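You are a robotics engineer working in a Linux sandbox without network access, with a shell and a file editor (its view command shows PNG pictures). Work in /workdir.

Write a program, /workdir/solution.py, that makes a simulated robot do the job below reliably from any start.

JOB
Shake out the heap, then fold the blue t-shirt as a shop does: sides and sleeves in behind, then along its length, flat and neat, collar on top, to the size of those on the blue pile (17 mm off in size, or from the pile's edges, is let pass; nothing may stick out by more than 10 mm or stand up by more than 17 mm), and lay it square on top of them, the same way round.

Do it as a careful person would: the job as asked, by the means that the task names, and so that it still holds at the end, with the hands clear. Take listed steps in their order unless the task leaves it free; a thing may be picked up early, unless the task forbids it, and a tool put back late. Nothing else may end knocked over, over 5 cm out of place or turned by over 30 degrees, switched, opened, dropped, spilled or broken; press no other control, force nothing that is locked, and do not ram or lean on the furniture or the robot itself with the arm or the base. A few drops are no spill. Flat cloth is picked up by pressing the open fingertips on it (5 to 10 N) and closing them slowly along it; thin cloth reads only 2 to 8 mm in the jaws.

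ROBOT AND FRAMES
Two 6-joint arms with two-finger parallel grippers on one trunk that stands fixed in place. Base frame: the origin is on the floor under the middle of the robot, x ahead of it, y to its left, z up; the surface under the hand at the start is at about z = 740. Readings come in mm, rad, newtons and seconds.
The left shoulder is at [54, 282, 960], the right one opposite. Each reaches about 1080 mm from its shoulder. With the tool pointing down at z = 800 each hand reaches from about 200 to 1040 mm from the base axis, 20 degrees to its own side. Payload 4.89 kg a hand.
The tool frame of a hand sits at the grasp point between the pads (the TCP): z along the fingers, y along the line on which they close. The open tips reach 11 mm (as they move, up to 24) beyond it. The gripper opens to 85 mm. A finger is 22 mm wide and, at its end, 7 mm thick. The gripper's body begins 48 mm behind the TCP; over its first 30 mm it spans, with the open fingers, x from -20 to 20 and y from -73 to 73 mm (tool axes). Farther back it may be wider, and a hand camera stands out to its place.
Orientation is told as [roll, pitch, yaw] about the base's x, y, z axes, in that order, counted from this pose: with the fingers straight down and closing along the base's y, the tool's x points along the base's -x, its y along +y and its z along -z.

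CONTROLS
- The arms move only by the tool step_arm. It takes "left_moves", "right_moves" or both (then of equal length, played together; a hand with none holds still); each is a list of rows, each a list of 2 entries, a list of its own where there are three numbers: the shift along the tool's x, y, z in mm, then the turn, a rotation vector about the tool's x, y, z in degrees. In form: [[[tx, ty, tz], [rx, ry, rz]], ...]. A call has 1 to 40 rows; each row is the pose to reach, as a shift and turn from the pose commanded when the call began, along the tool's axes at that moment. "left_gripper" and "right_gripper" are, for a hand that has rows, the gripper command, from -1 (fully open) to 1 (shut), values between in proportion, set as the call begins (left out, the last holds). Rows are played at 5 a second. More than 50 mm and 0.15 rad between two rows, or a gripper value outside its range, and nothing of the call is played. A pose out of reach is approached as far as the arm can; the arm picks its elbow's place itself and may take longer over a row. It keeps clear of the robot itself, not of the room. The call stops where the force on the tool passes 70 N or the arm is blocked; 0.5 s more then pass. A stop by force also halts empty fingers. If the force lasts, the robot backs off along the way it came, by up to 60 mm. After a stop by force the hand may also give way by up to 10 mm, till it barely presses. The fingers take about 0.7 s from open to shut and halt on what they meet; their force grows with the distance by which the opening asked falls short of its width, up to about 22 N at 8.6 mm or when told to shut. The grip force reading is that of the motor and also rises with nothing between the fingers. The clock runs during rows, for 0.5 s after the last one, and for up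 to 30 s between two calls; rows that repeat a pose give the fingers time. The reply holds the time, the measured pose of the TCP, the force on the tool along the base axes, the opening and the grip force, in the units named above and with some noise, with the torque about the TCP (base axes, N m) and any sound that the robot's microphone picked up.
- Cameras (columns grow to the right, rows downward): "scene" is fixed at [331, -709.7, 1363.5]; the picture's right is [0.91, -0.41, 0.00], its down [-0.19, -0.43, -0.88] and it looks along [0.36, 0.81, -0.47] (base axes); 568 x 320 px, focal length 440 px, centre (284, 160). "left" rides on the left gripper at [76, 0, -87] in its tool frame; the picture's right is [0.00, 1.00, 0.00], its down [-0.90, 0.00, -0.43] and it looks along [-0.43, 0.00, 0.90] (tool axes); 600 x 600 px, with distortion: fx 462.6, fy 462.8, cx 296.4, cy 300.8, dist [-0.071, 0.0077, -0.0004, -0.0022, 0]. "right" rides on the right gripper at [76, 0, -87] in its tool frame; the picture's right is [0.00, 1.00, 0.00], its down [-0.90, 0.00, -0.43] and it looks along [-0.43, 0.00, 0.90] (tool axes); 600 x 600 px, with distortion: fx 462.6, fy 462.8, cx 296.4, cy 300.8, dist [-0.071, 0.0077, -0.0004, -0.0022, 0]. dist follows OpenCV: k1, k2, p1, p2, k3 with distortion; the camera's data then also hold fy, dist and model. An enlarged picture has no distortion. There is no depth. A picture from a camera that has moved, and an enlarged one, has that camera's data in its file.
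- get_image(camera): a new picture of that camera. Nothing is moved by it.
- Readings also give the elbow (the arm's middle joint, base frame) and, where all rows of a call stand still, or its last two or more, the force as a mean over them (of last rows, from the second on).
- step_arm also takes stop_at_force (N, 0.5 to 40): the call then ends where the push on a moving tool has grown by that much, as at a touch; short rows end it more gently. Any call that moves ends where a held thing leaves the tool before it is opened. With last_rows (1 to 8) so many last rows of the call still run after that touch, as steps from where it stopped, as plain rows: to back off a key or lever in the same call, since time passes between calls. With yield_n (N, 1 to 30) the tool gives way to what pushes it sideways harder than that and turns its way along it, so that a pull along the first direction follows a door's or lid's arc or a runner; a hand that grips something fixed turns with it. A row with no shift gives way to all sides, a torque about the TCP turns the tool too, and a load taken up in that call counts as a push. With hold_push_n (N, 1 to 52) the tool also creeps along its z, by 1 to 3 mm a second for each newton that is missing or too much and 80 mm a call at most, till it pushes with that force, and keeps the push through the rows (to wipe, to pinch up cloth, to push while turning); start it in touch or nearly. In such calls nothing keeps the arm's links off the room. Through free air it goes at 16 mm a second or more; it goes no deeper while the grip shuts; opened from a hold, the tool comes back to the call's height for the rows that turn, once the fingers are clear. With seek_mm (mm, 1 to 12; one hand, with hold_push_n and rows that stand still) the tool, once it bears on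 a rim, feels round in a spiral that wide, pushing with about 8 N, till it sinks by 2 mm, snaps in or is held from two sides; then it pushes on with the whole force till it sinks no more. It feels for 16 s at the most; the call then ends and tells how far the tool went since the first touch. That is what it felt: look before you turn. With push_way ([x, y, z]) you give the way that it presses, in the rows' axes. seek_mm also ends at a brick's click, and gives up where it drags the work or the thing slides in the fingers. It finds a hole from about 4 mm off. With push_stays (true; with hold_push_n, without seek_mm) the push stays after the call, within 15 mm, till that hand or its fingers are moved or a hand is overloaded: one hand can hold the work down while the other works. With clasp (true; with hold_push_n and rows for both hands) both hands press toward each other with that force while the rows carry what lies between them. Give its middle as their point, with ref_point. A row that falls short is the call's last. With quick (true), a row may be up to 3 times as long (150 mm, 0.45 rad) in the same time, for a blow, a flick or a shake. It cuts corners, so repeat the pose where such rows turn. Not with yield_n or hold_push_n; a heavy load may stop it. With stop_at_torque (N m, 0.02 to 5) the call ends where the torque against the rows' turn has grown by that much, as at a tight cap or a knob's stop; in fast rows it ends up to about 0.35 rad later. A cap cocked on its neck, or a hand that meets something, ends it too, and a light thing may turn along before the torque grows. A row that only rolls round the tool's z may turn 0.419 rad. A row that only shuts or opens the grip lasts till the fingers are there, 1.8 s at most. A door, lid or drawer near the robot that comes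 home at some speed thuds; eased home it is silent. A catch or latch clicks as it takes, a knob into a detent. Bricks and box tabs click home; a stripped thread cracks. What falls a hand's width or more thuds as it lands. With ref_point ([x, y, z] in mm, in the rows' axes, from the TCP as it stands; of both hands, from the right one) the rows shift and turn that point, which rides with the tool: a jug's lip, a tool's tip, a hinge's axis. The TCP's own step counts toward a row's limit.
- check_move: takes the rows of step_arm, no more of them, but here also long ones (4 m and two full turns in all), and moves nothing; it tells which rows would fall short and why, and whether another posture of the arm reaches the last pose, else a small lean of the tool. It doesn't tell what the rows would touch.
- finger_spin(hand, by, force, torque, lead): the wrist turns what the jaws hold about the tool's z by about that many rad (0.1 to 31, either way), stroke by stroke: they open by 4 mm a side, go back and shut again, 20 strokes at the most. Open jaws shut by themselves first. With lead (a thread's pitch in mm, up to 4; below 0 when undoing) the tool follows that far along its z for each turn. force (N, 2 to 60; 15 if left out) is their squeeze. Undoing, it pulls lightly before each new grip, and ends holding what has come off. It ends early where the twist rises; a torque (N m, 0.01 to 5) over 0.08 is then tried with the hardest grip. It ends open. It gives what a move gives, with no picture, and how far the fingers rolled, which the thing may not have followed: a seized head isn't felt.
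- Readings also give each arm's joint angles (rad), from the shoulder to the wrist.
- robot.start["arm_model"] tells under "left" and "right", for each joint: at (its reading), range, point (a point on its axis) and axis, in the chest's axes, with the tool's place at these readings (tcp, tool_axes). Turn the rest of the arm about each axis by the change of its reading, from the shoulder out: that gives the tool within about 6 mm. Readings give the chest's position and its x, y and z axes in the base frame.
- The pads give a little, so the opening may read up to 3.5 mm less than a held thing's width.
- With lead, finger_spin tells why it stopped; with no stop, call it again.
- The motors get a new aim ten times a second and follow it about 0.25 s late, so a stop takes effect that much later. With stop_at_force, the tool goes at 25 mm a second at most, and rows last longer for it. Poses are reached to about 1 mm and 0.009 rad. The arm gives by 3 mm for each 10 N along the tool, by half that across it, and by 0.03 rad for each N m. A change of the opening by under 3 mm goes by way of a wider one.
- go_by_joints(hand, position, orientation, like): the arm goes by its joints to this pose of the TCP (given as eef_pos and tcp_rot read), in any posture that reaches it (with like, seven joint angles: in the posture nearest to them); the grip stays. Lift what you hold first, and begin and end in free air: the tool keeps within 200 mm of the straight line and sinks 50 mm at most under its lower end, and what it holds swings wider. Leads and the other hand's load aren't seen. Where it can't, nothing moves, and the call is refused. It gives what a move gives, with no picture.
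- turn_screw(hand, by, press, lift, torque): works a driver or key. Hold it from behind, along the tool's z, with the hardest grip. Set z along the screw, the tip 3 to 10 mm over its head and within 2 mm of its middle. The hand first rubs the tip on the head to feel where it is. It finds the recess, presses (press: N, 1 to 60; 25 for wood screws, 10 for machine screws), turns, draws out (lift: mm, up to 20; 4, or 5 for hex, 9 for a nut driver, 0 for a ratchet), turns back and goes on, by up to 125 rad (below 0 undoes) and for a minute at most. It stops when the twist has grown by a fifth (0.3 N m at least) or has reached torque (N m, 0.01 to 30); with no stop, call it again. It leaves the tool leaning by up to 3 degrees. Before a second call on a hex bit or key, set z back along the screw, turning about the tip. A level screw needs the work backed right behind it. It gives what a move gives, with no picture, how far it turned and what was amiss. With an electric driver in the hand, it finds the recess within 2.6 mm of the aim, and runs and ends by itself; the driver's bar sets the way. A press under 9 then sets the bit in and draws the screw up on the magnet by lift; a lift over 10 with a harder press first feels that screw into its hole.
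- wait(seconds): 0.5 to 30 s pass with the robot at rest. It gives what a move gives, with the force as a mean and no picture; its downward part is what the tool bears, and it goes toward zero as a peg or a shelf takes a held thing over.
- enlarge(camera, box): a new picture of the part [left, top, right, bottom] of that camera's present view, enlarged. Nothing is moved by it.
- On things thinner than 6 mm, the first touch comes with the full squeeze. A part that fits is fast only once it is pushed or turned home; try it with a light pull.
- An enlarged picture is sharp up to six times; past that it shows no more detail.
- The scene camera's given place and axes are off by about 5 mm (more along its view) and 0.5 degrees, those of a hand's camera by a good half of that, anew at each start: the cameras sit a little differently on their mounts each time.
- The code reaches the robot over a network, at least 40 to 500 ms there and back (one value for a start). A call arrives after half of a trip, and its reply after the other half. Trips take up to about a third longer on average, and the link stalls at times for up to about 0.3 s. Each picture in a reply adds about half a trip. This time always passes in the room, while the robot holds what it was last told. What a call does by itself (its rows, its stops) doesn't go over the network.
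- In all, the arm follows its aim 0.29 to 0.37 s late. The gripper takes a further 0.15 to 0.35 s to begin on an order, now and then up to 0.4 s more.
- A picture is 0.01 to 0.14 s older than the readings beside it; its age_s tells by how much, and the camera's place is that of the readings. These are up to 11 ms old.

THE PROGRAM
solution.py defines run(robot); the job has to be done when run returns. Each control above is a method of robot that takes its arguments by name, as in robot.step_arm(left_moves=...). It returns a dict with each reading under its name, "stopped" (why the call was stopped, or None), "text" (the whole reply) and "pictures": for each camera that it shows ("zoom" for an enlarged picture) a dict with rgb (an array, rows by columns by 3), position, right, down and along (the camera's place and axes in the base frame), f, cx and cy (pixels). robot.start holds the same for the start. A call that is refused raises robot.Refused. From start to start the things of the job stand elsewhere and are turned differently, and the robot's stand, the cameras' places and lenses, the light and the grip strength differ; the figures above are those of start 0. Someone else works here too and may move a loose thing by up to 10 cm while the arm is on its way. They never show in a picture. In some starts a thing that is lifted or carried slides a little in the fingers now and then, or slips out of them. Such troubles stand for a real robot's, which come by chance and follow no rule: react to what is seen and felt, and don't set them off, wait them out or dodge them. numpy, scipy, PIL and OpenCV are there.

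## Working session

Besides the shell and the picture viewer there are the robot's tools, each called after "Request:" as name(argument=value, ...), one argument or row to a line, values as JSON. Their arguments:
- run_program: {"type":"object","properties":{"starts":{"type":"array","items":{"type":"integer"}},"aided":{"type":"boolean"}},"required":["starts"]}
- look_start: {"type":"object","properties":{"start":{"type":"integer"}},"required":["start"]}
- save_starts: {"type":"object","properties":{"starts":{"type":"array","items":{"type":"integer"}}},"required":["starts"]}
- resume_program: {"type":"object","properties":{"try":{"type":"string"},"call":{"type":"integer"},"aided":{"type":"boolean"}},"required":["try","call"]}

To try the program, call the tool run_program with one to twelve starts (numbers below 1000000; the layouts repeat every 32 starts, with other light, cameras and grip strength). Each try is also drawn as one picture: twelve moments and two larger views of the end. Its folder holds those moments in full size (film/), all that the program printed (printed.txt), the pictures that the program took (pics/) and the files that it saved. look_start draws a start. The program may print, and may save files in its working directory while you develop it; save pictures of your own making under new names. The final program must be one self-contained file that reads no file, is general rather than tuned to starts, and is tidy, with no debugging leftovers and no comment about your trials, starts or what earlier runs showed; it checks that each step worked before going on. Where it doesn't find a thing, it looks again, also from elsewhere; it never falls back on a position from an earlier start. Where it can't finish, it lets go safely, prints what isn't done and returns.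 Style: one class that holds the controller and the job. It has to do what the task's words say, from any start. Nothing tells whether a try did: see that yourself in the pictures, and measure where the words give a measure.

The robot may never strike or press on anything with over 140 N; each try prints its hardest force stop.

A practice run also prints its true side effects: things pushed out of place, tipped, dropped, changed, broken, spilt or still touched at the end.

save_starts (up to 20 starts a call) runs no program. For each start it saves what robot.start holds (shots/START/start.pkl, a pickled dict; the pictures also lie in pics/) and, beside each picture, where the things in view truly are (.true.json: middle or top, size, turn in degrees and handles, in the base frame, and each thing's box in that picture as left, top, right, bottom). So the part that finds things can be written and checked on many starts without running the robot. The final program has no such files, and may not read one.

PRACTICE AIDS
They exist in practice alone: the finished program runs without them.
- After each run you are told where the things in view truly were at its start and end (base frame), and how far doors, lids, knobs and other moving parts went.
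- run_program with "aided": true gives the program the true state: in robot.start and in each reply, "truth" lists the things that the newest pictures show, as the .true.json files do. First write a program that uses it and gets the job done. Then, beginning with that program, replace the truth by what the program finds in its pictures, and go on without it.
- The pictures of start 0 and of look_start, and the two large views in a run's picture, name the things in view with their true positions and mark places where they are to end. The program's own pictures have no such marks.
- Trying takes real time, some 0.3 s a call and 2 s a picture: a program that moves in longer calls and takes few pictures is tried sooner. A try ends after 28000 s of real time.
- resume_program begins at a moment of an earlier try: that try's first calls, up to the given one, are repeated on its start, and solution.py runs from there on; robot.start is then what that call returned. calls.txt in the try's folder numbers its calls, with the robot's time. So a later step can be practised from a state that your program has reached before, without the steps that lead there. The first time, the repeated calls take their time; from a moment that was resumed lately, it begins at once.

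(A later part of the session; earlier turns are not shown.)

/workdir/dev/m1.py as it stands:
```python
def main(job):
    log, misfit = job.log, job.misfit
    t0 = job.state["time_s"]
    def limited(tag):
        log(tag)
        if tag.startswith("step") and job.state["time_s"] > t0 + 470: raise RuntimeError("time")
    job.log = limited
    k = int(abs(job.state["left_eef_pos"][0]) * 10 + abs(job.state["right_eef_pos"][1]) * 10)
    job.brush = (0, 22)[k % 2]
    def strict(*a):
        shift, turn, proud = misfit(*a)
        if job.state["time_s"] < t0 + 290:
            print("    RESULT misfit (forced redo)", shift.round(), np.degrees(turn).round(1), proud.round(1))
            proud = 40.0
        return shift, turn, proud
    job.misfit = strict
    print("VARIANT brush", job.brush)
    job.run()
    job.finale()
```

```bash
cd /workdir; wc -l dev/main.py dev/debug.py dev/m1.py; sed -n 1,330p dev/main.py
```

```text
 1126 dev/main.py
  100 dev/debug.py
   19 dev/m1.py
 1245 total
"""Shake out a t-shirt, fold it as a shop does and lay it on the pile.

Lengths are in mm, angles in rad. A hand's pose is [x, y, z, yaw, lean x, lean y]: the place of
the fingertips, the turn about the vertical, and the way and angle by which the tips point off it.
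A frame is (origin, axis) on the table; the shirt's runs from the middle of the hem to the neck.
"""
import cv2
import numpy as np
from scipy.spatial import cKDTree
from scipy.spatial.transform import Rotation

HANDS = ("left", "right")
SIDE = {"left": 1.0, "right": -1.0}
OTHER = {"left": "right", "right": "left"}
DOWN = np.diag([-1.0, 1.0, -1.0])
TIP = 24.0
TABLE = 740.0
MAP_ORIGIN, MAP_SHAPE = np.array([100.0, -1100.0]), (1000, 1900)

LENGTH, HALF_BODY = 425.0, 161.0
BODY = [(0, 0), (0, HALF_BODY), (235, HALF_BODY)]
SLEEVE = [(250, HALF_BODY), (238, 182), (316, 239), (368, 180), (381, HALF_BODY)]
YOKE = [(394, 130), (LENGTH, 56), (415, 28), (413, 0)]
CUFF = (305.0, 224.0)
PILE_LENGTH, PILE_WIDTH, PILE_HEIGHT = 222.0, 182.0, 41.0
LOGO_TO_MIDDLE, PRINT_TILT = (21.0, -2.0), 0.016

# A packet that hangs from its fold grows longer, and wider at the hem, so it is folded a little smaller.
PACKET_LENGTH = 220.0
FOLD_LINE, STRIP_WIDTH = np.array([82.0, 91.0]), np.array([163.0, 180.0])
STATIONS = (0.0, 380.0)


def vec(*values):
    return np.array(values, float)


def unit(v):
    return np.asarray(v, float) / max(np.linalg.norm(v), 1e-9)


def heading(angle):
    return vec(np.cos(angle), np.sin(angle))


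def bearing(v):
    return float(np.arctan2(v[1], v[0]))


def wrap(angle):
    return (angle + np.pi) % (2 * np.pi) - np.pi


def normal(v):
    return vec(-v[1], v[0])


def to_table(frame, points):
    return frame[0] + np.asarray(points, float) @ np.array([frame[1], normal(frame[1])])


def to_frame(frame, points):
    return (points - frame[0]) @ np.array([frame[1], normal(frame[1])]).T


def mirrored(half):
    return np.vstack([np.array(half, float), np.array(half, float)[::-1] * (1, -1)])


def dotted(corners, gap=8.0):
    corners = np.array(corners, float)
    return np.vstack([np.linspace(a, b, int(np.linalg.norm(b - a) / gap) + 1, endpoint=False)
                      for a, b in zip(corners, corners[1:])] + [corners[-1:]])


def disc(radius):
    return cv2.getStructuringElement(cv2.MORPH_ELLIPSE, (2 * radius + 1, 2 * radius + 1))


def cells(points):
    return np.round(np.asarray(points) - MAP_ORIGIN).astype(np.int32)


def sample(grid, points):
    index = np.clip(cells(points), 0, np.array(MAP_SHAPE) - 1)
    return grid[index[..., 0], index[..., 1]]


def region(points):
    return cv2.fillPoly(np.zeros(MAP_SHAPE, np.uint8), [np.ascontiguousarray(cells(points)[:, ::-1])], 1) > 0


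def outlines(mask, least):
    mask = cv2.morphologyEx(mask.astype(np.uint8), cv2.MORPH_OPEN, disc(1))
    found = sorted(cv2.findContours(mask, cv2.RETR_EXTERNAL, cv2.CHAIN_APPROX_NONE)[0], key=cv2.contourArea)
    return [c[:, 0, ::-1] + MAP_ORIGIN for c in found[::-1] if cv2.contourArea(c) > least]


def pose(xy, height, yaw=0.0, lean=(0.0, 0.0)):
    return vec(xy[0], xy[1], TABLE + height, yaw, lean[0], lean[1])


def shifted(q, xy=(0.0, 0.0), height=0.0):
    return q + vec(xy[0], xy[1], height, 0, 0, 0)


def splay(span):
    """By how much two hands that far apart lean away from each other."""
    return float(np.interp(span, (140, 190), (0.15, 0)))


def axes(q):
    return cv2.Rodrigues(vec(q[5], -q[4], 0))[0] @ cv2.Rodrigues(vec(0, 0, q[3]))[0] @ DOWN


def tcp(q):
    return q[:3] - TIP * axes(q)[:, 2]


class ShirtFolder:
    def __init__(self, robot):
        self.robot = robot
        self.state = robot.start
        self.base = {h: vec(*robot.start["chest position"]) + robot.start["arm_model"][h]["point"][0]
                     if "arm_model" in robot.start else vec(60, 420 * SIDE[h], 960) for h in HANDS}
        self.aim = {h: self.measured(h) for h in HANDS}
        self.random = np.random.default_rng(0)
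        self.wood = self.pile = self.room = None
        self.known, self.blocked = np.zeros(MAP_SHAPE, bool), np.zeros(MAP_SHAPE, bool)
        self.seen_at = self.laid_in = None
        self.leeway = 0.0

    # ---------------------------------------------------------------- arms

    def measured(self, hand):
        frame = Rotation.from_euler("xyz", self.state[hand + "_tcp_rot"]).as_matrix() @ DOWN
        z = frame[:, 2]
        lean = unit(z[:2]) * np.arccos(np.clip(-z[2], -1, 1))
        upright = Rotation.from_rotvec([-lean[1], lean[0], 0]).as_matrix() @ frame
        joints = self.state[hand + "_joint angles"]
        about = SIDE[hand] * (joints[6] - joints[0])
        yaw = about + wrap(bearing(-upright[:2, 0]) - about)
        return vec(*(vec(*self.state[hand + "_eef_pos"]) + TIP * z), yaw, *lean)

    def azimuth(self, hand, xy):
        """Direction of the arm's plane when its wrist is over that point."""
        d = vec(*xy[:2]) - self.base[hand][:2]
        return bearing(d) + SIDE[hand] * np.arcsin(min(1.0, 134 / np.linalg.norm(d)))

    def wrist(self, hand, q):
        """The two wrist joints in this pose, and the arm's outward and inward directions."""
        z = axes(q)[:, 2]
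        outer = q[:3] - (242 + TIP) * z
        out = heading(self.azimuth(hand, outer))
        x, y = normal(out)
        inner = outer - 100 * unit(vec(-z[2] * y, z[2] * x, z[0] * y - z[1] * x))
        return outer, inner, vec(*out, 0), -SIDE[hand] * vec(x, y, 0)

    def stretch(self, hand, q):
        """Distance from shoulder to wrist in this pose; the arm is straight at 817."""
        _, inner, out, _ = self.wrist(hand, q)
        return float(np.hypot((inner - self.base[hand]) @ out, inner[2] - self.base[hand][2]))

    def upper_arm(self, hand, q):
        """Points along the shoulder and the upper arm in this pose."""
        _, inner, out, inward = self.wrist(hand, q)
        base, far = self.base[hand], self.stretch(hand, q)
        rise = np.arctan2(inner[2] - base[2], (inner - base) @ out) + np.arccos(min(1.0, (far ** 2 + 26961) / (850 * far)))
        shoulder = base + 150 * inward
        return np.vstack([base, np.linspace(shoulder, shoulder + 425 * (np.cos(rise) * out + vec(0, 0, np.sin(rise))), 10)])

    def reachable(self, hand, q, other=None, way=None, spare=18.0):
        """The pose, leaned (along way, if given) till it is within reach and clear of the robot itself."""
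        q, base = q.copy(), self.base[hand][:2]
        arm = self.upper_arm(OTHER[hand], self.parked(OTHER[hand]) if other is None else other)
        for _ in range(60):
            outer, inner, _, inward = self.wrist(hand, q)
            body = np.vstack([np.linspace(q[:3], outer, 7)[2:], inner, inner - 127 * inward, q[:3] + axes(q) @ vec(55, 0, -114)])
            gaps = (body[:, None] - arm).reshape(-1, 3)
            gap = gaps[np.linalg.norm(gaps, axis=1).argmin()]
            cramped = np.linalg.norm(outer[:2] - base) < np.interp(q[2] - TABLE, (40, 120), (284, 250)) + spare
            push = unit(q[:2] - base) * (float(self.stretch(hand, q) > 803 - spare) - cramped)
            push = push - unit(gap[:2]) * (np.linalg.norm(gap) < 175 + spare / 2)
            if not push.any() or np.linalg.norm(q[4:]) > 1.15:
                break
            q[4:] += 0.02 * (unit(push) if way is None else way * np.sign(way @ push))
        return q

    def eased(self, poses, spare=18.0):
        alone = {h: self.reachable(h, q, spare=spare) for h, q in poses.items()}
        return {h: self.reachable(h, q, alone.get(OTHER[h], self.aim[OTHER[h]]), spare=spare) for h, q in alone.items()}

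    def play(self, paths, grip=None, **options):
        """Plays rows of poses; False where the arms did not get through."""
        for first in range(0, len(next(iter(paths.values()))), 40):
            call = dict(options)
            for hand, path in paths.items():
                origin, frame = tcp(self.aim[hand]), axes(self.aim[hand])
                call[hand + "_moves"] = [[(frame.T @ (tcp(q) - origin)).tolist(),
                                          Rotation.from_matrix(frame.T @ axes(q)).as_rotvec(degrees=True).tolist()]
                                         for q in path[first:first + 40]]
                if grip is not None:
                    call[hand + "_gripper"] = float(np.clip(1 - grip / 42.5, -1, 1))
            self.state = self.robot.step_arm(**call)
            goal = {h: path[first:first + 40][-1].copy() for h, path in paths.items()}
            pressing = "hold_push_n" in options
            short = not pressing and any(np.linalg.norm(goal[h][:3] - self.measured(h)[:3]) > 15 for h in paths)
            short = short or bool(self.state["stopped"])
            for hand in paths:
                self.aim[hand] = self.measured(hand) if short or pressing or "measured one" in self.state["text"] else goal[hand]
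            self.heard(short)  #DBG
            if short:
                return False
        return True

    def between(self, ways, step):
        """Rows from the present aims through the waypoints, for all hands in step."""
        paths = {h: [self.aim[h]] for h in ways}
        for i, pace in enumerate(np.broadcast_to(step, len(next(iter(ways.values()))))):
            legs = {h: (paths[h][-1], ways[h][i]) for h in ways}
            rows = max(max(np.linalg.norm(tcp(b) - tcp(a)) / pace, (abs(b[3] - a[3]) + np.linalg.norm(b[4:] - a[4:])) / 0.14)
                       for a, b in legs.values())
            for hand, (a, b) in legs.items():
                paths[hand] += list(np.linspace(a, b, max(1, int(np.ceil(rows - 1e-6))) + 1)[1:])
        return {h: path[1:] for h, path in paths.items()}

    def move(self, stages, step=46.0, grip=None, rest=0, **options):
        """stages: one {hand: pose} after the other. Where an arm falls short, it goes on with more lean."""
        hands = list(stages[0])
        paths = self.between({h: [stage[h] for stage in stages] for h in hands}, step)
        rows = [dict(zip(hands, row)) for row in zip(*paths.values())]
        for spare in (0, 40):
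            eased = [self.eased(row, spare) for row in rows]
            paths = self.between({h: [row[h] for row in eased] for h in hands}, 48.0)
            if self.play({h: path + path[-1:] * rest for h, path in paths.items()}, grip, **options):
                return True
            if self.state["stopped"]:
                break
            rows = rows[np.argmin([sum(np.linalg.norm(row[h][:3] - self.aim[h][:3]) for h in hands) for row in rows]):]
        return False

    def stay(self, hands, rows, grip=None, **options):
        return self.play({h: [self.aim[h]] * rows for h in hands}, grip, **options)

    def offset(self, hands, xy=(0.0, 0.0), height=0.0):
        return {h: shifted(self.aim[h], xy, height) for h in hands}

    def holding(self, hands=HANDS):
        return [h for h in hands if 0.8 < self.state[h + "_grip_width"] < 25]

    def parked(self, hand, aside=False):
        return pose((380, 820 * SIDE[hand]) if aside else (430, 500 * SIDE[hand]), 400)

    def grasp_pose(self, hand, xy, closing, prefer, partner=None, slack=0.0, height=0.0, lean=(0.0, 0.0)):
        """Fingertips on that point, closing about along that line, with fingers and camera clear of other things."""
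        other = None if partner is None else self.reachable(OTHER[hand], pose(partner, 0))
        options = []
        for off in np.linspace(-slack, slack, 1 + 2 * int(np.ceil(slack / 0.3))):
            line = heading(bearing(closing) + off)
            fingers = to_table((xy, line), mirrored([(-25, 11), (25, 11)]))
            off_pile = (np.abs(to_frame(self.pile, fingers)) - vec(PILE_LENGTH, PILE_WIDTH) / 2).max(1).min()
            room = min(sample(self.room, fingers).min(), off_pile - 25) if height < PILE_HEIGHT else np.inf
            for yaw in bearing(line) + np.pi * np.arange(-2.5, 3):
                if abs(yaw - self.azimuth(hand, xy)) > 2.75 or room < -3:
                    continue
                q = self.reachable(hand, pose(xy, height, yaw, lean), other, normal(line), 8.0)
                tilt = np.linalg.norm(q[4:])
                q[2] += 11 * np.sin(tilt)
                camera = q[:3] + axes(q) @ vec(100, 0, -99)
                if tilt < 0.85 and camera[2] - TABLE > (18 if sample(self.room, camera[:2]) > 20 else 52):
                    options.append((abs(yaw - prefer) + abs(off) + 2 * tilt + max(0, 12 - room) / 15, q))
        return min(options, key=lambda option: option[0])[1] if options else None

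    def grasp_poses(self, points, closings, slack, height=0.0):
        """For the left and the right hand, in that order, cameras outward; None if one of them has no pose."""
        across = unit(points[0] - points[1])
        lean = splay(np.linalg.norm(points[0] - points[1])) * across
        poses = {h: self.grasp_pose(h, p, closing, bearing(across) - (1 + SIDE[h]) * np.pi / 2, partner, slack, height, -SIDE[h] * lean)
                 for h, p, closing, partner in zip(HANDS, points, closings, points[::-1])}
        return None if any(q is None for q in poses.values()) else poses

    def nearest_hand(self, *points):
        return min(HANDS, key=lambda h: max(np.linalg.norm(p - self.base[h][:2]) for p in points))

    # ---------------------------------------------------------------- eyes

    @staticmethod
    def project(pic, points):
        d = points - np.float32(pic["position"])
        depth = np.maximum(d @ np.float32(pic["along"]), 1e-3)
        x, y = d @ np.float32(pic["right"]) / depth, d @ np.float32(pic["down"]) / depth
        k1, k2, p1, p2, _ = map(float, pic.get("dist", np.zeros(5)))
        r2 = np.minimum(x * x + y * y, 1.5)
        gain = 1 + k1 * r2 + k2 * r2 * r2
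        u = x * gain + 2 * p1 * x * y + p2 * (r2 + 2 * x * x)
        v = y * gain + p1 * (r2 + 2 * y * y) + 2 * p2 * x * y
        return np.float32(pic["cx"] + pic["f"] * u), np.float32(pic["cy"] + pic.get("fy", pic["f"]) * v)

    def top_view(self, pic, height, fingers_open=True):
        """The picture on the plane at that height, a millimetre a cell; black where it shows nothing."""
        x, y = np.indices(MAP_SHAPE, np.float32) + np.float32(MAP_ORIGIN)[:, None, None]
        u, v = self.project(pic, np.stack([x, y, np.full_like(x, TABLE + height)], -1))
        clear = np.ones(pic["rgb"].shape[:2], np.uint8)
        finger = np.array([(0, 460), (84, 366), (150, 366), (162, 440), (125, 600), (0, 600)])
        cv2.fillPoly(clear, [finger, finger * (-1, 1) + (596, 0)], 0)
        clear[350:] *= fingers_open
        clear[[0, -1]] = clear[:, [0, -1]] = 0
        return cv2.remap(np.maximum(pic["rgb"], 1), u, v, cv2.INTER_LINEAR) * cv2.remap(clear, u, v, cv2.INTER_NEAREST)[..., None]

    @staticmethod
    def is_blue(view):
        r, g, b = np.moveaxis(view.astype(np.float32), -1, 0)
        return (b > 1.15 * r + 3) & (b > 1.04 * g)

    @staticmethod
    def tint(view):
        r, g, b = np.moveaxis(np.log(cv2.blur(view, (3, 3)).astype(np.float32) + 4), -1, 0)
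        return np.stack([r - g, g - b], -1)

    def is_wood(self, view):
        redder, yellower = np.moveaxis(self.tint(view) - self.wood, -1, 0)
        return (np.abs(redder + yellower) < 0.42) & (np.abs(redder - yellower) < 0.17) & (view[..., 0] > 0)

    def is_print(self, view, inside):
        """The white of the print, within a stretch of blue cloth."""
        red = view[..., 0].astype(np.float32)
        inside = cv2.erode(inside.astype(np.uint8), disc(5)) > 0
        return inside & (red > 1.45 * np.median(red[inside]) + 35) if inside.any() else inside

    def view_pose(self, hand, xy, distance):
```

```bash
cd /workdir; sed -n 330,720p dev/main.py
```

```text
    def view_pose(self, hand, xy, distance):
        """Camera over the point; from aslant where the arm does not reach so far."""
        ray, lean = vec(-0.23, 0, 0.973), vec(-0.23, 0)
        for _ in range(60):
            q = pose(xy, 0, 0, lean)
            q[:3] -= axes(q) @ (distance * ray + vec(76, 0, -87 - TIP))
            if self.stretch(hand, q) < 785:
                break
            lean = lean + 0.02 * unit(vec(*xy) - self.base[hand][:2])
        return q

    def picture(self, hand):
        return self.robot.get_image(camera=hand)["pictures"][hand]

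    def look(self, xy, distance, hand=None):
        hand = hand or self.nearest_hand(vec(*xy) - (0, 150))
        goal = {h: self.view_pose(h, xy, distance) if h == hand else self.parked(h) for h in HANDS}
        if not self.move([goal], grip=85, rest=1):
            self.move([self.offset(HANDS, height=40), {h: self.parked(h) for h in HANDS}, goal], grip=85, rest=1)
        return self.picture(hand)

    def pile_in(self, view):
        """Frames (middle, toward the collar) of the folded, printed shirts in a top view."""
        found = []
        for outline in outlines(self.is_blue(view), 20000):
            white = cv2.morphologyEx(self.is_print(view, region(outline)).astype(np.uint8), cv2.MORPH_CLOSE, disc(1))
            points = np.argwhere(white) + MAP_ORIGIN
            if len(points) < 3000:
                continue
            cover = cv2.filter2D(white.astype(np.float32), -1, disc(27).astype(np.float32))
            logo = vec(*np.unravel_index(cover.argmax(), MAP_SHAPE)) + MAP_ORIGIN
            for _ in range(3):
                logo = points[np.linalg.norm(points - logo, axis=1) < 30].mean(0)
            reach = np.linalg.norm(points - logo, axis=1)
            words = points[(reach > 31) & (reach < 95)]
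            if len(words) < 1500:
                continue
            across = np.linalg.eigh(np.cov(words.T))[1][:, 0]
            axis = heading(bearing(across * np.sign(across @ (logo - words.mean(0)))) - PRINT_TILT)
            frame = (to_table((logo, axis), LOGO_TO_MIDDLE), axis)
            rim = dotted(mirrored([(-135, 0), (-135, 115), (135, 115), (135, 0)]))
            if sample(self.is_blue(view), to_table(frame, rim)).mean() < 0.45:
                found.append(frame)
        return found

    def pile_cover(self, pic, height, margin):
        """What the pile hides of the plane at that height."""
        corners = to_table(self.pile, mirrored([(-112 - margin, 93 + margin), (122 + margin, 93 + margin)]))
        eye = vec(*pic["position"])
        cast = eye[:2] + (corners - eye[:2]) * (eye[2] - TABLE - height) / (eye[2] - TABLE - PILE_HEIGHT)
        return region(cv2.convexHull(np.float32(np.vstack([corners, cast])))[:, 0])

    def chart(self, pic, view, height):
        """Enters what the view shows in the map of the free table; gives the outlines of loose blue cloth."""
        cloth = outlines(self.is_blue(view) & ~self.pile_cover(pic, height, 6), 4000)
        light = cv2.GaussianBlur(np.log(view.astype(np.float32) + 8), (0, 0), 2)
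        edges = np.hypot(cv2.Sobel(light, -1, 1, 0), cv2.Sobel(light, -1, 0, 1)).max(-1) > 0.22
        parts = cv2.connectedComponents(np.uint8(edges | ~self.is_wood(view)))[1]
        seen = cv2.erode(np.uint8(view[..., 0] > 0), disc(8)) > 0
        self.known |= seen
        for outline in cloth:
            seen &= cv2.dilate(np.uint8(region(outline)), disc(22)) == 0
        self.blocked[seen] = ((parts > 0) & (np.bincount(parts.ravel())[parts] > 500))[seen]
        free = self.known & ~self.blocked & ~region(to_table(self.pile, mirrored([(-112, 95), (122, 95)])))
        parts = cv2.connectedComponents(cv2.morphologyEx(np.uint8(free), cv2.MORPH_OPEN, disc(12)))[1]
        free = np.uint8(parts == np.bincount(parts[parts > 0], minlength=2).argmax())
        self.room = cv2.distanceTransform(free, cv2.DIST_L2, 5) - cv2.distanceTransform(1 - free, cv2.DIST_L2, 5)
        return cloth

    def on_table(self, cloth):
        return next((outline for outline in cloth if sample(self.room, outline).max() > -60), None)

    def survey(self, spots):
        """Finds the pile, the shirt and the free part of the table."""
        self.move([{h: self.view_pose(h, xy, 720) for h, xy in zip(HANDS, spots)}], grip=85, rest=1)
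        pics = [self.picture(h) for h in HANDS]
        piles = [(np.linalg.norm(frame[0] - pic["position"][:2]), frame)
                 for pic in pics for frame in self.pile_in(self.top_view(pic, PILE_HEIGHT - 3))]
        if not piles:
            return False
        self.pile = min(piles, key=lambda pile: pile[0])[1]
        views = [self.top_view(pic, 4) for pic in pics]
        around = to_table(self.pile, dotted(mirrored([(-140, 0), (-140, 135), (160, 135), (160, 0)]), 3))
        self.wood = np.median(np.vstack([sample(self.tint(view), around)[sample(view[..., 0], around) > 0] for view in views]), 0)
        self.blocked[:] = self.known[:] = False
        cloth = [outline for pic, view in zip(pics, views) for outline in self.chart(pic, view, 4)]
        shirt = self.on_table(sorted(cloth, key=len, reverse=True))
        self.seen_at = None if shirt is None else shirt.mean(0)
        self.show_survey(views, self.room > 0)  #DBG
        return True

    def find_shirt(self, distance=650, height=4):
        """Top view and outline of the whole shirt."""
        for attempt in range(6):
            if self.seen_at is None:
                self.find_pile()
                continue
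            pic = self.look(self.seen_at, distance)
            view = self.top_view(pic, height)
            on_pile = sample(view, to_table(self.pile, dotted(mirrored([(-85, 0), (-85, 70), (75, 70), (75, 0)]))))
            if self.is_wood(on_pile[None]).mean() > 0.15 and attempt < 3:
                self.find_pile()
                continue
            outline = self.on_table(self.chart(pic, view, height))
            if outline is None:
                self.seen_at = None
                continue
            unseen = cv2.dilate(np.uint8(view[..., 0] == 0), disc(3))
            self.seen_at = (outline.min(0) + outline.max(0)) / 2
            self.show_view(view, outline)  #DBG
            if sample(unseen, outline).sum() < 15 or attempt > 2:
                return view, outline
            distance = min(distance + 90, 760)
        raise RuntimeError("the shirt is not to be seen on the table")

    def find_pile(self):
        for spots in (((490, 250), (490, -400)), ((560, 450), (560, -100)), ((640, 50), (600, -600))):
            if self.survey(spots):
                return
        raise RuntimeError("the blue pile is not to be seen")

    # ---------------------------------------------------------------- where to lay the shirt

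    def best_frame(self, shape, holds, about):
        """The frame in which the shape lies clear of all things and the hands reach their holds (u, v, reach)."""
        origins = np.argwhere(self.room[::8, ::8] > -12) * 8 + MAP_ORIGIN
        origins = origins[origins[:, 0] < 850]
        rim = dotted(shape, 35)
        best = (np.inf, None)
        for angle in np.radians(np.arange(-24, 25, 4)):
            turned = (vec(0, 0), heading(about + angle))
            clear = sample(self.room, origins[:, None] + to_table(turned, np.vstack([rim, (rim[::3] + rim.mean(0)) / 2])))
            cost = 2 * np.maximum(-clear.min(1), 0) + 0.4 * (np.maximum(35 - clear, 0) ** 2).mean(1) + 16 * abs(angle)
            for u, v, reach in holds:
                ends = sorted(to_table(turned, [(u, v), (u, -v)]), key=lambda p: -p[1])
                for hand, end in zip(HANDS, ends):
                    own, other = (np.linalg.norm(origins + end - self.base[h][:2], axis=1) for h in (hand, OTHER[hand]))
                    cost += (np.maximum(own - reach, 0) / 40) ** 2 + np.maximum(own - reach - 115, 0)
                    cost += (np.maximum(340 - other, 0) / 35) ** 2 + (np.maximum(260 - own, 0) / 30) ** 2
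            frame, cost = (origins[cost.argmin()], turned[1]), cost.min()
            for u, v, _ in holds * int(cost < best[0]):
                ends = sorted(to_table(frame, [(u, v), (u, -v)]), key=lambda p: -p[1])
                cost += 15 * max(q[4:] @ q[4:] for q in self.abreast(np.mean(ends, 0), frame[1], v, 0).values())
            if cost < best[0]:
                best = (cost, frame)
        return best[1]

    def folding_spot(self):
        """Where the open shirt has room, its collar toward the robot."""
        shirt = mirrored([(-24, 0), (-24, HALF_BODY), (225, HALF_BODY), (238, 195), (285, 245), (325, 255), (390, 130), (404, 56), (404, 0)])
        return self.best_frame(shirt, [(5, 68, 880), (395, 68, 880), (385, 145, 880), (-30, 145, 920)], np.pi)

    def passing_spot(self):
        """Where the shirt can be laid by its hem, to be taken by its shoulders next."""
        shirt = mirrored([(5, 0), (5, HALF_BODY), (235, HALF_BODY), (270, 205), (350, 205), (390, 130), (404, 56), (404, 0)])
        return self.best_frame(shirt, [(30, 145, 900), (385, 145, 880), (450, 145, 900)], np.pi)

    def open_spot(self):
        """Where there is room for the shirt held by its cuffs, which end at u = 355."""
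        return self.best_frame(mirrored([(20, 0), (20, 185), (260, 200), (300, 262), (380, 262), (380, 0)]),
                               [(355, 230, 880), (50, 145, 880)], 0.0)

    # ---------------------------------------------------------------- the shirt's shape

    @staticmethod
    def settle(tree, frame, model):
        """Moves the frame till the model's points lie on the outline; gives their distances too."""
        for within in np.geomspace(40, 6, 25):
            points = to_table(frame, model)
            gaps, index = tree.query(points)
            weight = 1 / (1 + (gaps / within) ** 2) ** 2
            here, there = np.average(points, 0, weight), np.average(tree.data[index], 0, weight)
            a, b = points - here, tree.data[index] - there
            angle = np.arctan2(weight @ (a[:, 0] * b[:, 1] - a[:, 1] * b[:, 0]), weight @ (a * b).sum(1))
            frame = (to_table((there, heading(angle)), frame[0] - here), heading(bearing(frame[1]) + angle))
        return frame, tree.query(to_table(frame, model))[0]

    def recognise(self, outline):
        """("flat", frame) for a shirt lying open, ("hem", frame) if just its hem end does, else (None, None)."""
        tree, inside = cKDTree(outline), region(outline)
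        hem_end = dotted(mirrored([(0, 0), (0, HALF_BODY), (110, HALF_BODY)])[[2, 1, 4, 3]])
        sides = np.vstack([dotted(BODY[1:]), dotted(BODY[1:]) * (1, -1)])
        hem, yoke = dotted([(0, -150), (0, 150)]), dotted(mirrored(YOKE))
        corners = cv2.approxPolyDP(np.float32(outline), 9, True)[:, 0].astype(float)
        flats, hems = [(0, None)], [(0, None)]
        for skip in (1, 2, 3):
            for a, b in zip(corners, np.roll(corners, -skip, 0)):
                if not 150 < np.linalg.norm(b - a) < 350:
                    continue
                axis = normal(unit(b - a))
                axis *= np.sign(axis @ (outline.mean(0) - a))
                cut = to_table((a, axis), dotted([(60, -400), (60, 400)], 2))
                cut = cut[sample(inside, cut)]
                if len(cut) < 130:
                    continue
                frame, gaps = self.settle(tree, (cut.mean(0) - 60 * axis, axis), hem_end)
                hems.append(((gaps < 9).mean(), frame))
                frame, gaps = self.settle(tree, frame, np.vstack([sides, hem, yoke]))
                flats.append((min((gaps[:len(sides)] < 10).mean(), (gaps[-len(yoke):] < 14).mean() + 0.15,
                                  (gaps[len(sides):-len(yoke)] < 35).mean()), frame))
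        flat, hem = max(flats, key=lambda f: f[0]), max(hems, key=lambda f: f[0])
        self.note("fit", flat[0], hem[0])  #DBG
        return ("flat", flat[1]) if flat[0] > 0.75 else ("hem", hem[1]) if hem[0] > 0.78 else (None, None)

    def find_yoke(self, outline, guess):
        """The shirt's frame as its collar and shoulders alone give it, if they lie about where guessed."""
        tree, yoke = cKDTree(outline), dotted(mirrored(YOKE), 5)
        best = (0.7, None)
        for shift in (-90, -60, -30, 0, 30):
            frame, gaps = self.settle(tree, (to_table(guess, (shift, 0)), guess[1]), yoke)
            score = (gaps[np.abs(yoke[:, 1]) < 85] < 8).mean()
            u, v = to_frame(guess, to_table(frame, (LENGTH, 0)))
            if score > best[0] and -110 < u - LENGTH < 55 and abs(v) < 50 and frame[1] @ guess[1] > 0.95:
                best = (score, frame)
        self.note("yoke", best[0], best[1] and to_frame(guess, to_table(best[1], (LENGTH, 0))), best[1] and np.degrees(wrap(bearing(best[1][1]) - bearing(guess[1]))))  #DBG
        return best[1]

    @staticmethod
    def edge(outline, frame, v, upper, band=8):
        """How far along the frame the outline begins (or, if upper, ends) on the line at v."""
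        u, side = to_frame(frame, outline).T
        u = u[np.abs(side - v) < band]
        if not len(u):
            return np.nan
        return np.median(u[u > u.max() - band * 2]) if upper else np.median(u[u < u.min() + band * 2])

    def border(self, outline, frame, side, last):
        """That side's edge as a line: its v at the STATIONS, and how far the cloth strays from it."""
        u = np.arange(20.0, last, 12.0)
        v = np.nan_to_num([self.edge(outline, (frame[0], normal(frame[1])), -station, side > 0, 6) for station in u])
        line = np.polyfit(u, v, 1)
        return np.polyval(line, STATIONS), np.abs(v - np.polyval(line, u)).max()

    def centred(self, outline, frame, last):
        """The frame midway between both side edges, the widths at the STATIONS, and how far the edges stray."""
        (first, stray), (second, other_stray) = (self.border(outline, frame, side, last) for side in (1, -1))
        near, far = to_table(frame, np.stack([STATIONS, (first + second) / 2], 1))
        return (near, unit(far - near)), first - second, max(stray, other_stray)

    @staticmethod
    def cuff(outline, frame, side):
        """The outermost point of that sleeve: u, and its distance from the middle."""
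        local = to_frame(frame, outline) * (1, side)
        return local[(local[:, 1] - 1000 * (np.abs(local[:, 0] - 295) > 75)).argmax()]

    def flaws(self, outline, frame):
        """The area that shows of the smaller sleeve, and by how much the hem or the sides are out of line."""
        u, v = to_frame(frame, outline).T
        inside = to_frame(frame, np.argwhere(region(outline)) + MAP_ORIGIN)
        areas = [np.sum(side * inside[:, 1] > HALF_BODY + 4) for side in (1, -1)]
        reach = [np.max(side * v[(u > 255) & (u < 365)], initial=0) for side in (1, -1)]  #DBG
        hem = [self.edge(outline, frame, line, False) for line in range(-145, 146, 29)]
        sides = np.abs(v[(u > 20) & (u < 215)]) - HALF_BODY
        yoke = [self.edge(outline, frame, line, True) for line in (-130, -95, -56, 0, 56, 95, 130)]  #DBG
        self.note("sleeves", areas, reach, "hem", np.round(hem), "sides", sides.min(), sides.max(), "yoke", np.round(yoke))  #DBG
        return min(areas), max(np.nan_to_num(np.abs(hem), nan=99).max(), np.abs(sides).max())

    @staticmethod
    def tips(outline):
        """Corners that stick out: (place to pinch, way into the cloth, sharpness)."""
        inside = np.argwhere(region(outline)[::2, ::2]) * 2 + MAP_ORIGIN
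        points = outline[::3]
        near = cKDTree(inside).query_ball_point(points, 32)
        sharp = 0.5 - np.array([len(n) for n in near]) * 4 / (np.pi * 32 ** 2)
        found = []
        for i in np.argsort(-sharp):
            if sharp[i] > 0.08 and all(np.linalg.norm(points[i] - tip[0]) > 45 for tip in found):
                inward = unit(inside[near[i]].mean(0) - points[i])
                found.append((points[i] + 14 * inward, inward, sharp[i]))
        return found

    # ---------------------------------------------------------------- handling cloth

    def still_there(self, hand, view, height):
        """Whether what lies under the hovering hand is as it was in that top view."""
        now = self.top_view(self.picture(hand), height, fingers_open=False)
        near = region(self.aim[hand][:2] + [50 * heading(a) for a in np.arange(0, 6.2, 0.4)])
        gone, come = ((self.is_blue(a) & self.is_wood(b))[near].mean() for a, b in ((view, now), (now, view)))
        self.note("changed", hand, gone, come)  #DBG
        return gone < 0.25 and come < 0.4

    def close_on_cloth(self, hands):
        """Presses the open fingertips down and shuts them; a jaw that does not bite hard is shut anew."""
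        for _ in range(4):
            self.stay(hands, 2, hold_push_n=6)
            if all(self.state[h + "_ft_force"][2] > 2.5 for h in hands):
                break
        self.stay(hands, 1, grip=0, hold_push_n=6)
        self.log("pinched")  #DBG
        for _ in range(2):
            weak = [h for h in self.holding(hands) if self.state[h + "_finger_force"] < 12]
            if weak:
                self.stay(weak, 1, grip=max(self.state[h + "_grip_width"] for h in weak) + 3.5, hold_push_n=6)
                self.stay(weak, 1, grip=0, hold_push_n=6)
                self.log("pinched anew")  #DBG

    def pinch(self, targets, view, opening=36.0, aside=False):
        """Takes the cloth at these poses, if it still lies there; lets go again unless every hand holds."""
        hands = list(targets)
        above = {h: shifted(targets[h], height=130) if h in targets else self.parked(h, aside) for h in HANDS}
        if aside:
            self.move([{h: self.parked(h, h not in targets) for h in HANDS}])
        if not self.move([above], grip=opening, rest=1):
            return False
        if not all(self.still_there(h, view, q[2] - TABLE + 4) for h, q in targets.items()):
            return False
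        empty = hands
        for wider in (0, 14):
            down = [{h: shifted(targets[h], height=z) for h in empty} for z in (52, 4)]
            if not self.move(down, step=[46, 12], grip=opening + wider):
                break
            self.close_on_cloth(empty)
            empty = [h for h in hands if h not in self.holding()]
            if not empty:
                return True
        self.release(hands, opening)
        return False

    def release(self, hands, opening=36.0, onward=(0.0, 0.0)):
        """Opens the jaws, brushes the pinched edge flat in the way onward and draws the fingers out lengthwise."""
        self.stay(hands, 1, grip=opening)
        brushed = self.offset(hands, onward, 3)
        self.move([{h: shifted(q, height=up) - vec(*back * axes(q)[:, 2], 0, 0, 0) for h, q in brushed.items()}
                   for back, up in ((0, 0), (30, 0), (60, 45))], step=[10, 20, 46])

    def carry(self, stages, **options):
        """A move with cloth in the jaws; False if it was cut short or the cloth was lost."""
        return self.move(stages, grip=0, **options) and len(self.holding(stages[0])) == len(stages[0])

    def shake(self, hands):
        low, high = self.offset(hands, height=-45), self.offset(hands, height=20)
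        rows = {h: [high[h], low[h], high[h], low[h], self.aim[h], self.aim[h]] for h in hands}
        return self.play(rows, 0, quick=True) and len(self.holding(hands)) == len(hands)

    def abreast(self, middle, way, half, height):
        """Both hands side by side across that way, the jaws closing along it."""
        across = normal(way) * np.sign(way[0])
        poses = {}
        for hand in HANDS:
            xy, yaw = middle + SIDE[hand] * half * across, bearing(across) - np.pi / 2
            yaw = min((yaw + turn for turn in (-np.pi / 2, np.pi / 2)),
                      key=lambda a: abs(a - self.aim[hand][3]) + 10 * (abs(a - self.azimuth(hand, xy)) > 2.9))
            poses[hand] = pose(xy, height, yaw, -SIDE[hand] * splay(2 * half) * across)
        return self.eased(poses)

    def span(self):
        return float(np.linalg.norm(self.aim["left"][:2] - self.aim["right"][:2]))

    def hoist(self, hands, middle, height):
        """Lifts the cloth off the table, moving in over its middle so that it is not dragged."""
        inward = middle - np.mean([self.aim[h][:2] for h in hands], 0)
        return [self.eased(self.offset(hands, inward * share, height * rise)) for share, rise in ((0.35, 0.35), (0.9, 0.85))]

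    def tauten(self, most, slack):
        """Draws the hands apart till the cloth between them pulls, and gives a little back."""
        across = unit(self.aim["left"][:2] - self.aim["right"][:2])
        self.carry([{h: shifted(self.aim[h], SIDE[h] * across * max(1, most - self.span()) / 2) for h in HANDS}], stop_at_force=2.5)
        self.log(f"taut {self.span():.0f}")  #DBG
        return self.carry([{h: shifted(self.aim[h], -SIDE[h] * across * slack / 2) for h in HANDS}])

    def drape(self, end, way, hang, short=0.0, brush=0.0):
        """Lays the cloth that hangs from both hands flat behind them; the hands stop that short of end."""
        half = self.span() / 2
        stages = [self.abreast(end - way * (hang + 35), way, half, hang + 8)]
        for share, slack in ((0.05, 22), (0.3, 28), (0.6, 26), (0.88, 14)):
            stages.append(self.abreast(end - way * (hang * (1 - share) - slack + 10), way, half, hang * (1 - share) + slack - 15))
        end = end - way * short
        free = sample(self.room, to_table((end, way), [(25, half), (25, -half)])).min() > 0 or brush
        if not self.carry(stages + [self.abreast(end, way, half, 10 if free else 45)], step=[46, 30, 40, 46, 46, 25]):
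            return False
        self.log("laid")  #DBG
        self.release(HANDS, 22 if brush else 36, brush * way)
        self.seen_at = end - way * hang / 2
        return True

    def put_down(self):
        """Lays whatever the hands still hold in a line over the free table, and opens them."""
        frame = self.open_spot()
        held = self.holding()
        self.log("put down")  #DBG
        self.seen_at, self.laid_in = to_table(frame, (190, 0)), None
        if len(held) == 2:
            half = self.span() / 2
            self.move([self.abreast(to_table(frame, (u, 0)), frame[1], half, z) for u, z in ((100, 300), (330, 15))], grip=0)
        elif held:
            hand, other = held[0], OTHER[held[0]]
            start, end = to_table(frame, [(200, -SIDE[hand] * 150), (200, SIDE[hand] * 215)])
            if self.stretch(hand, self.reachable(hand, pose(start, 540))) > 790:
                start = to_table(frame, (200, 0))
            yaw = self.aim[hand][3]
            top = self.reachable(hand, shifted(self.aim[hand], height=TABLE + 540 - self.aim[hand][2]))
```

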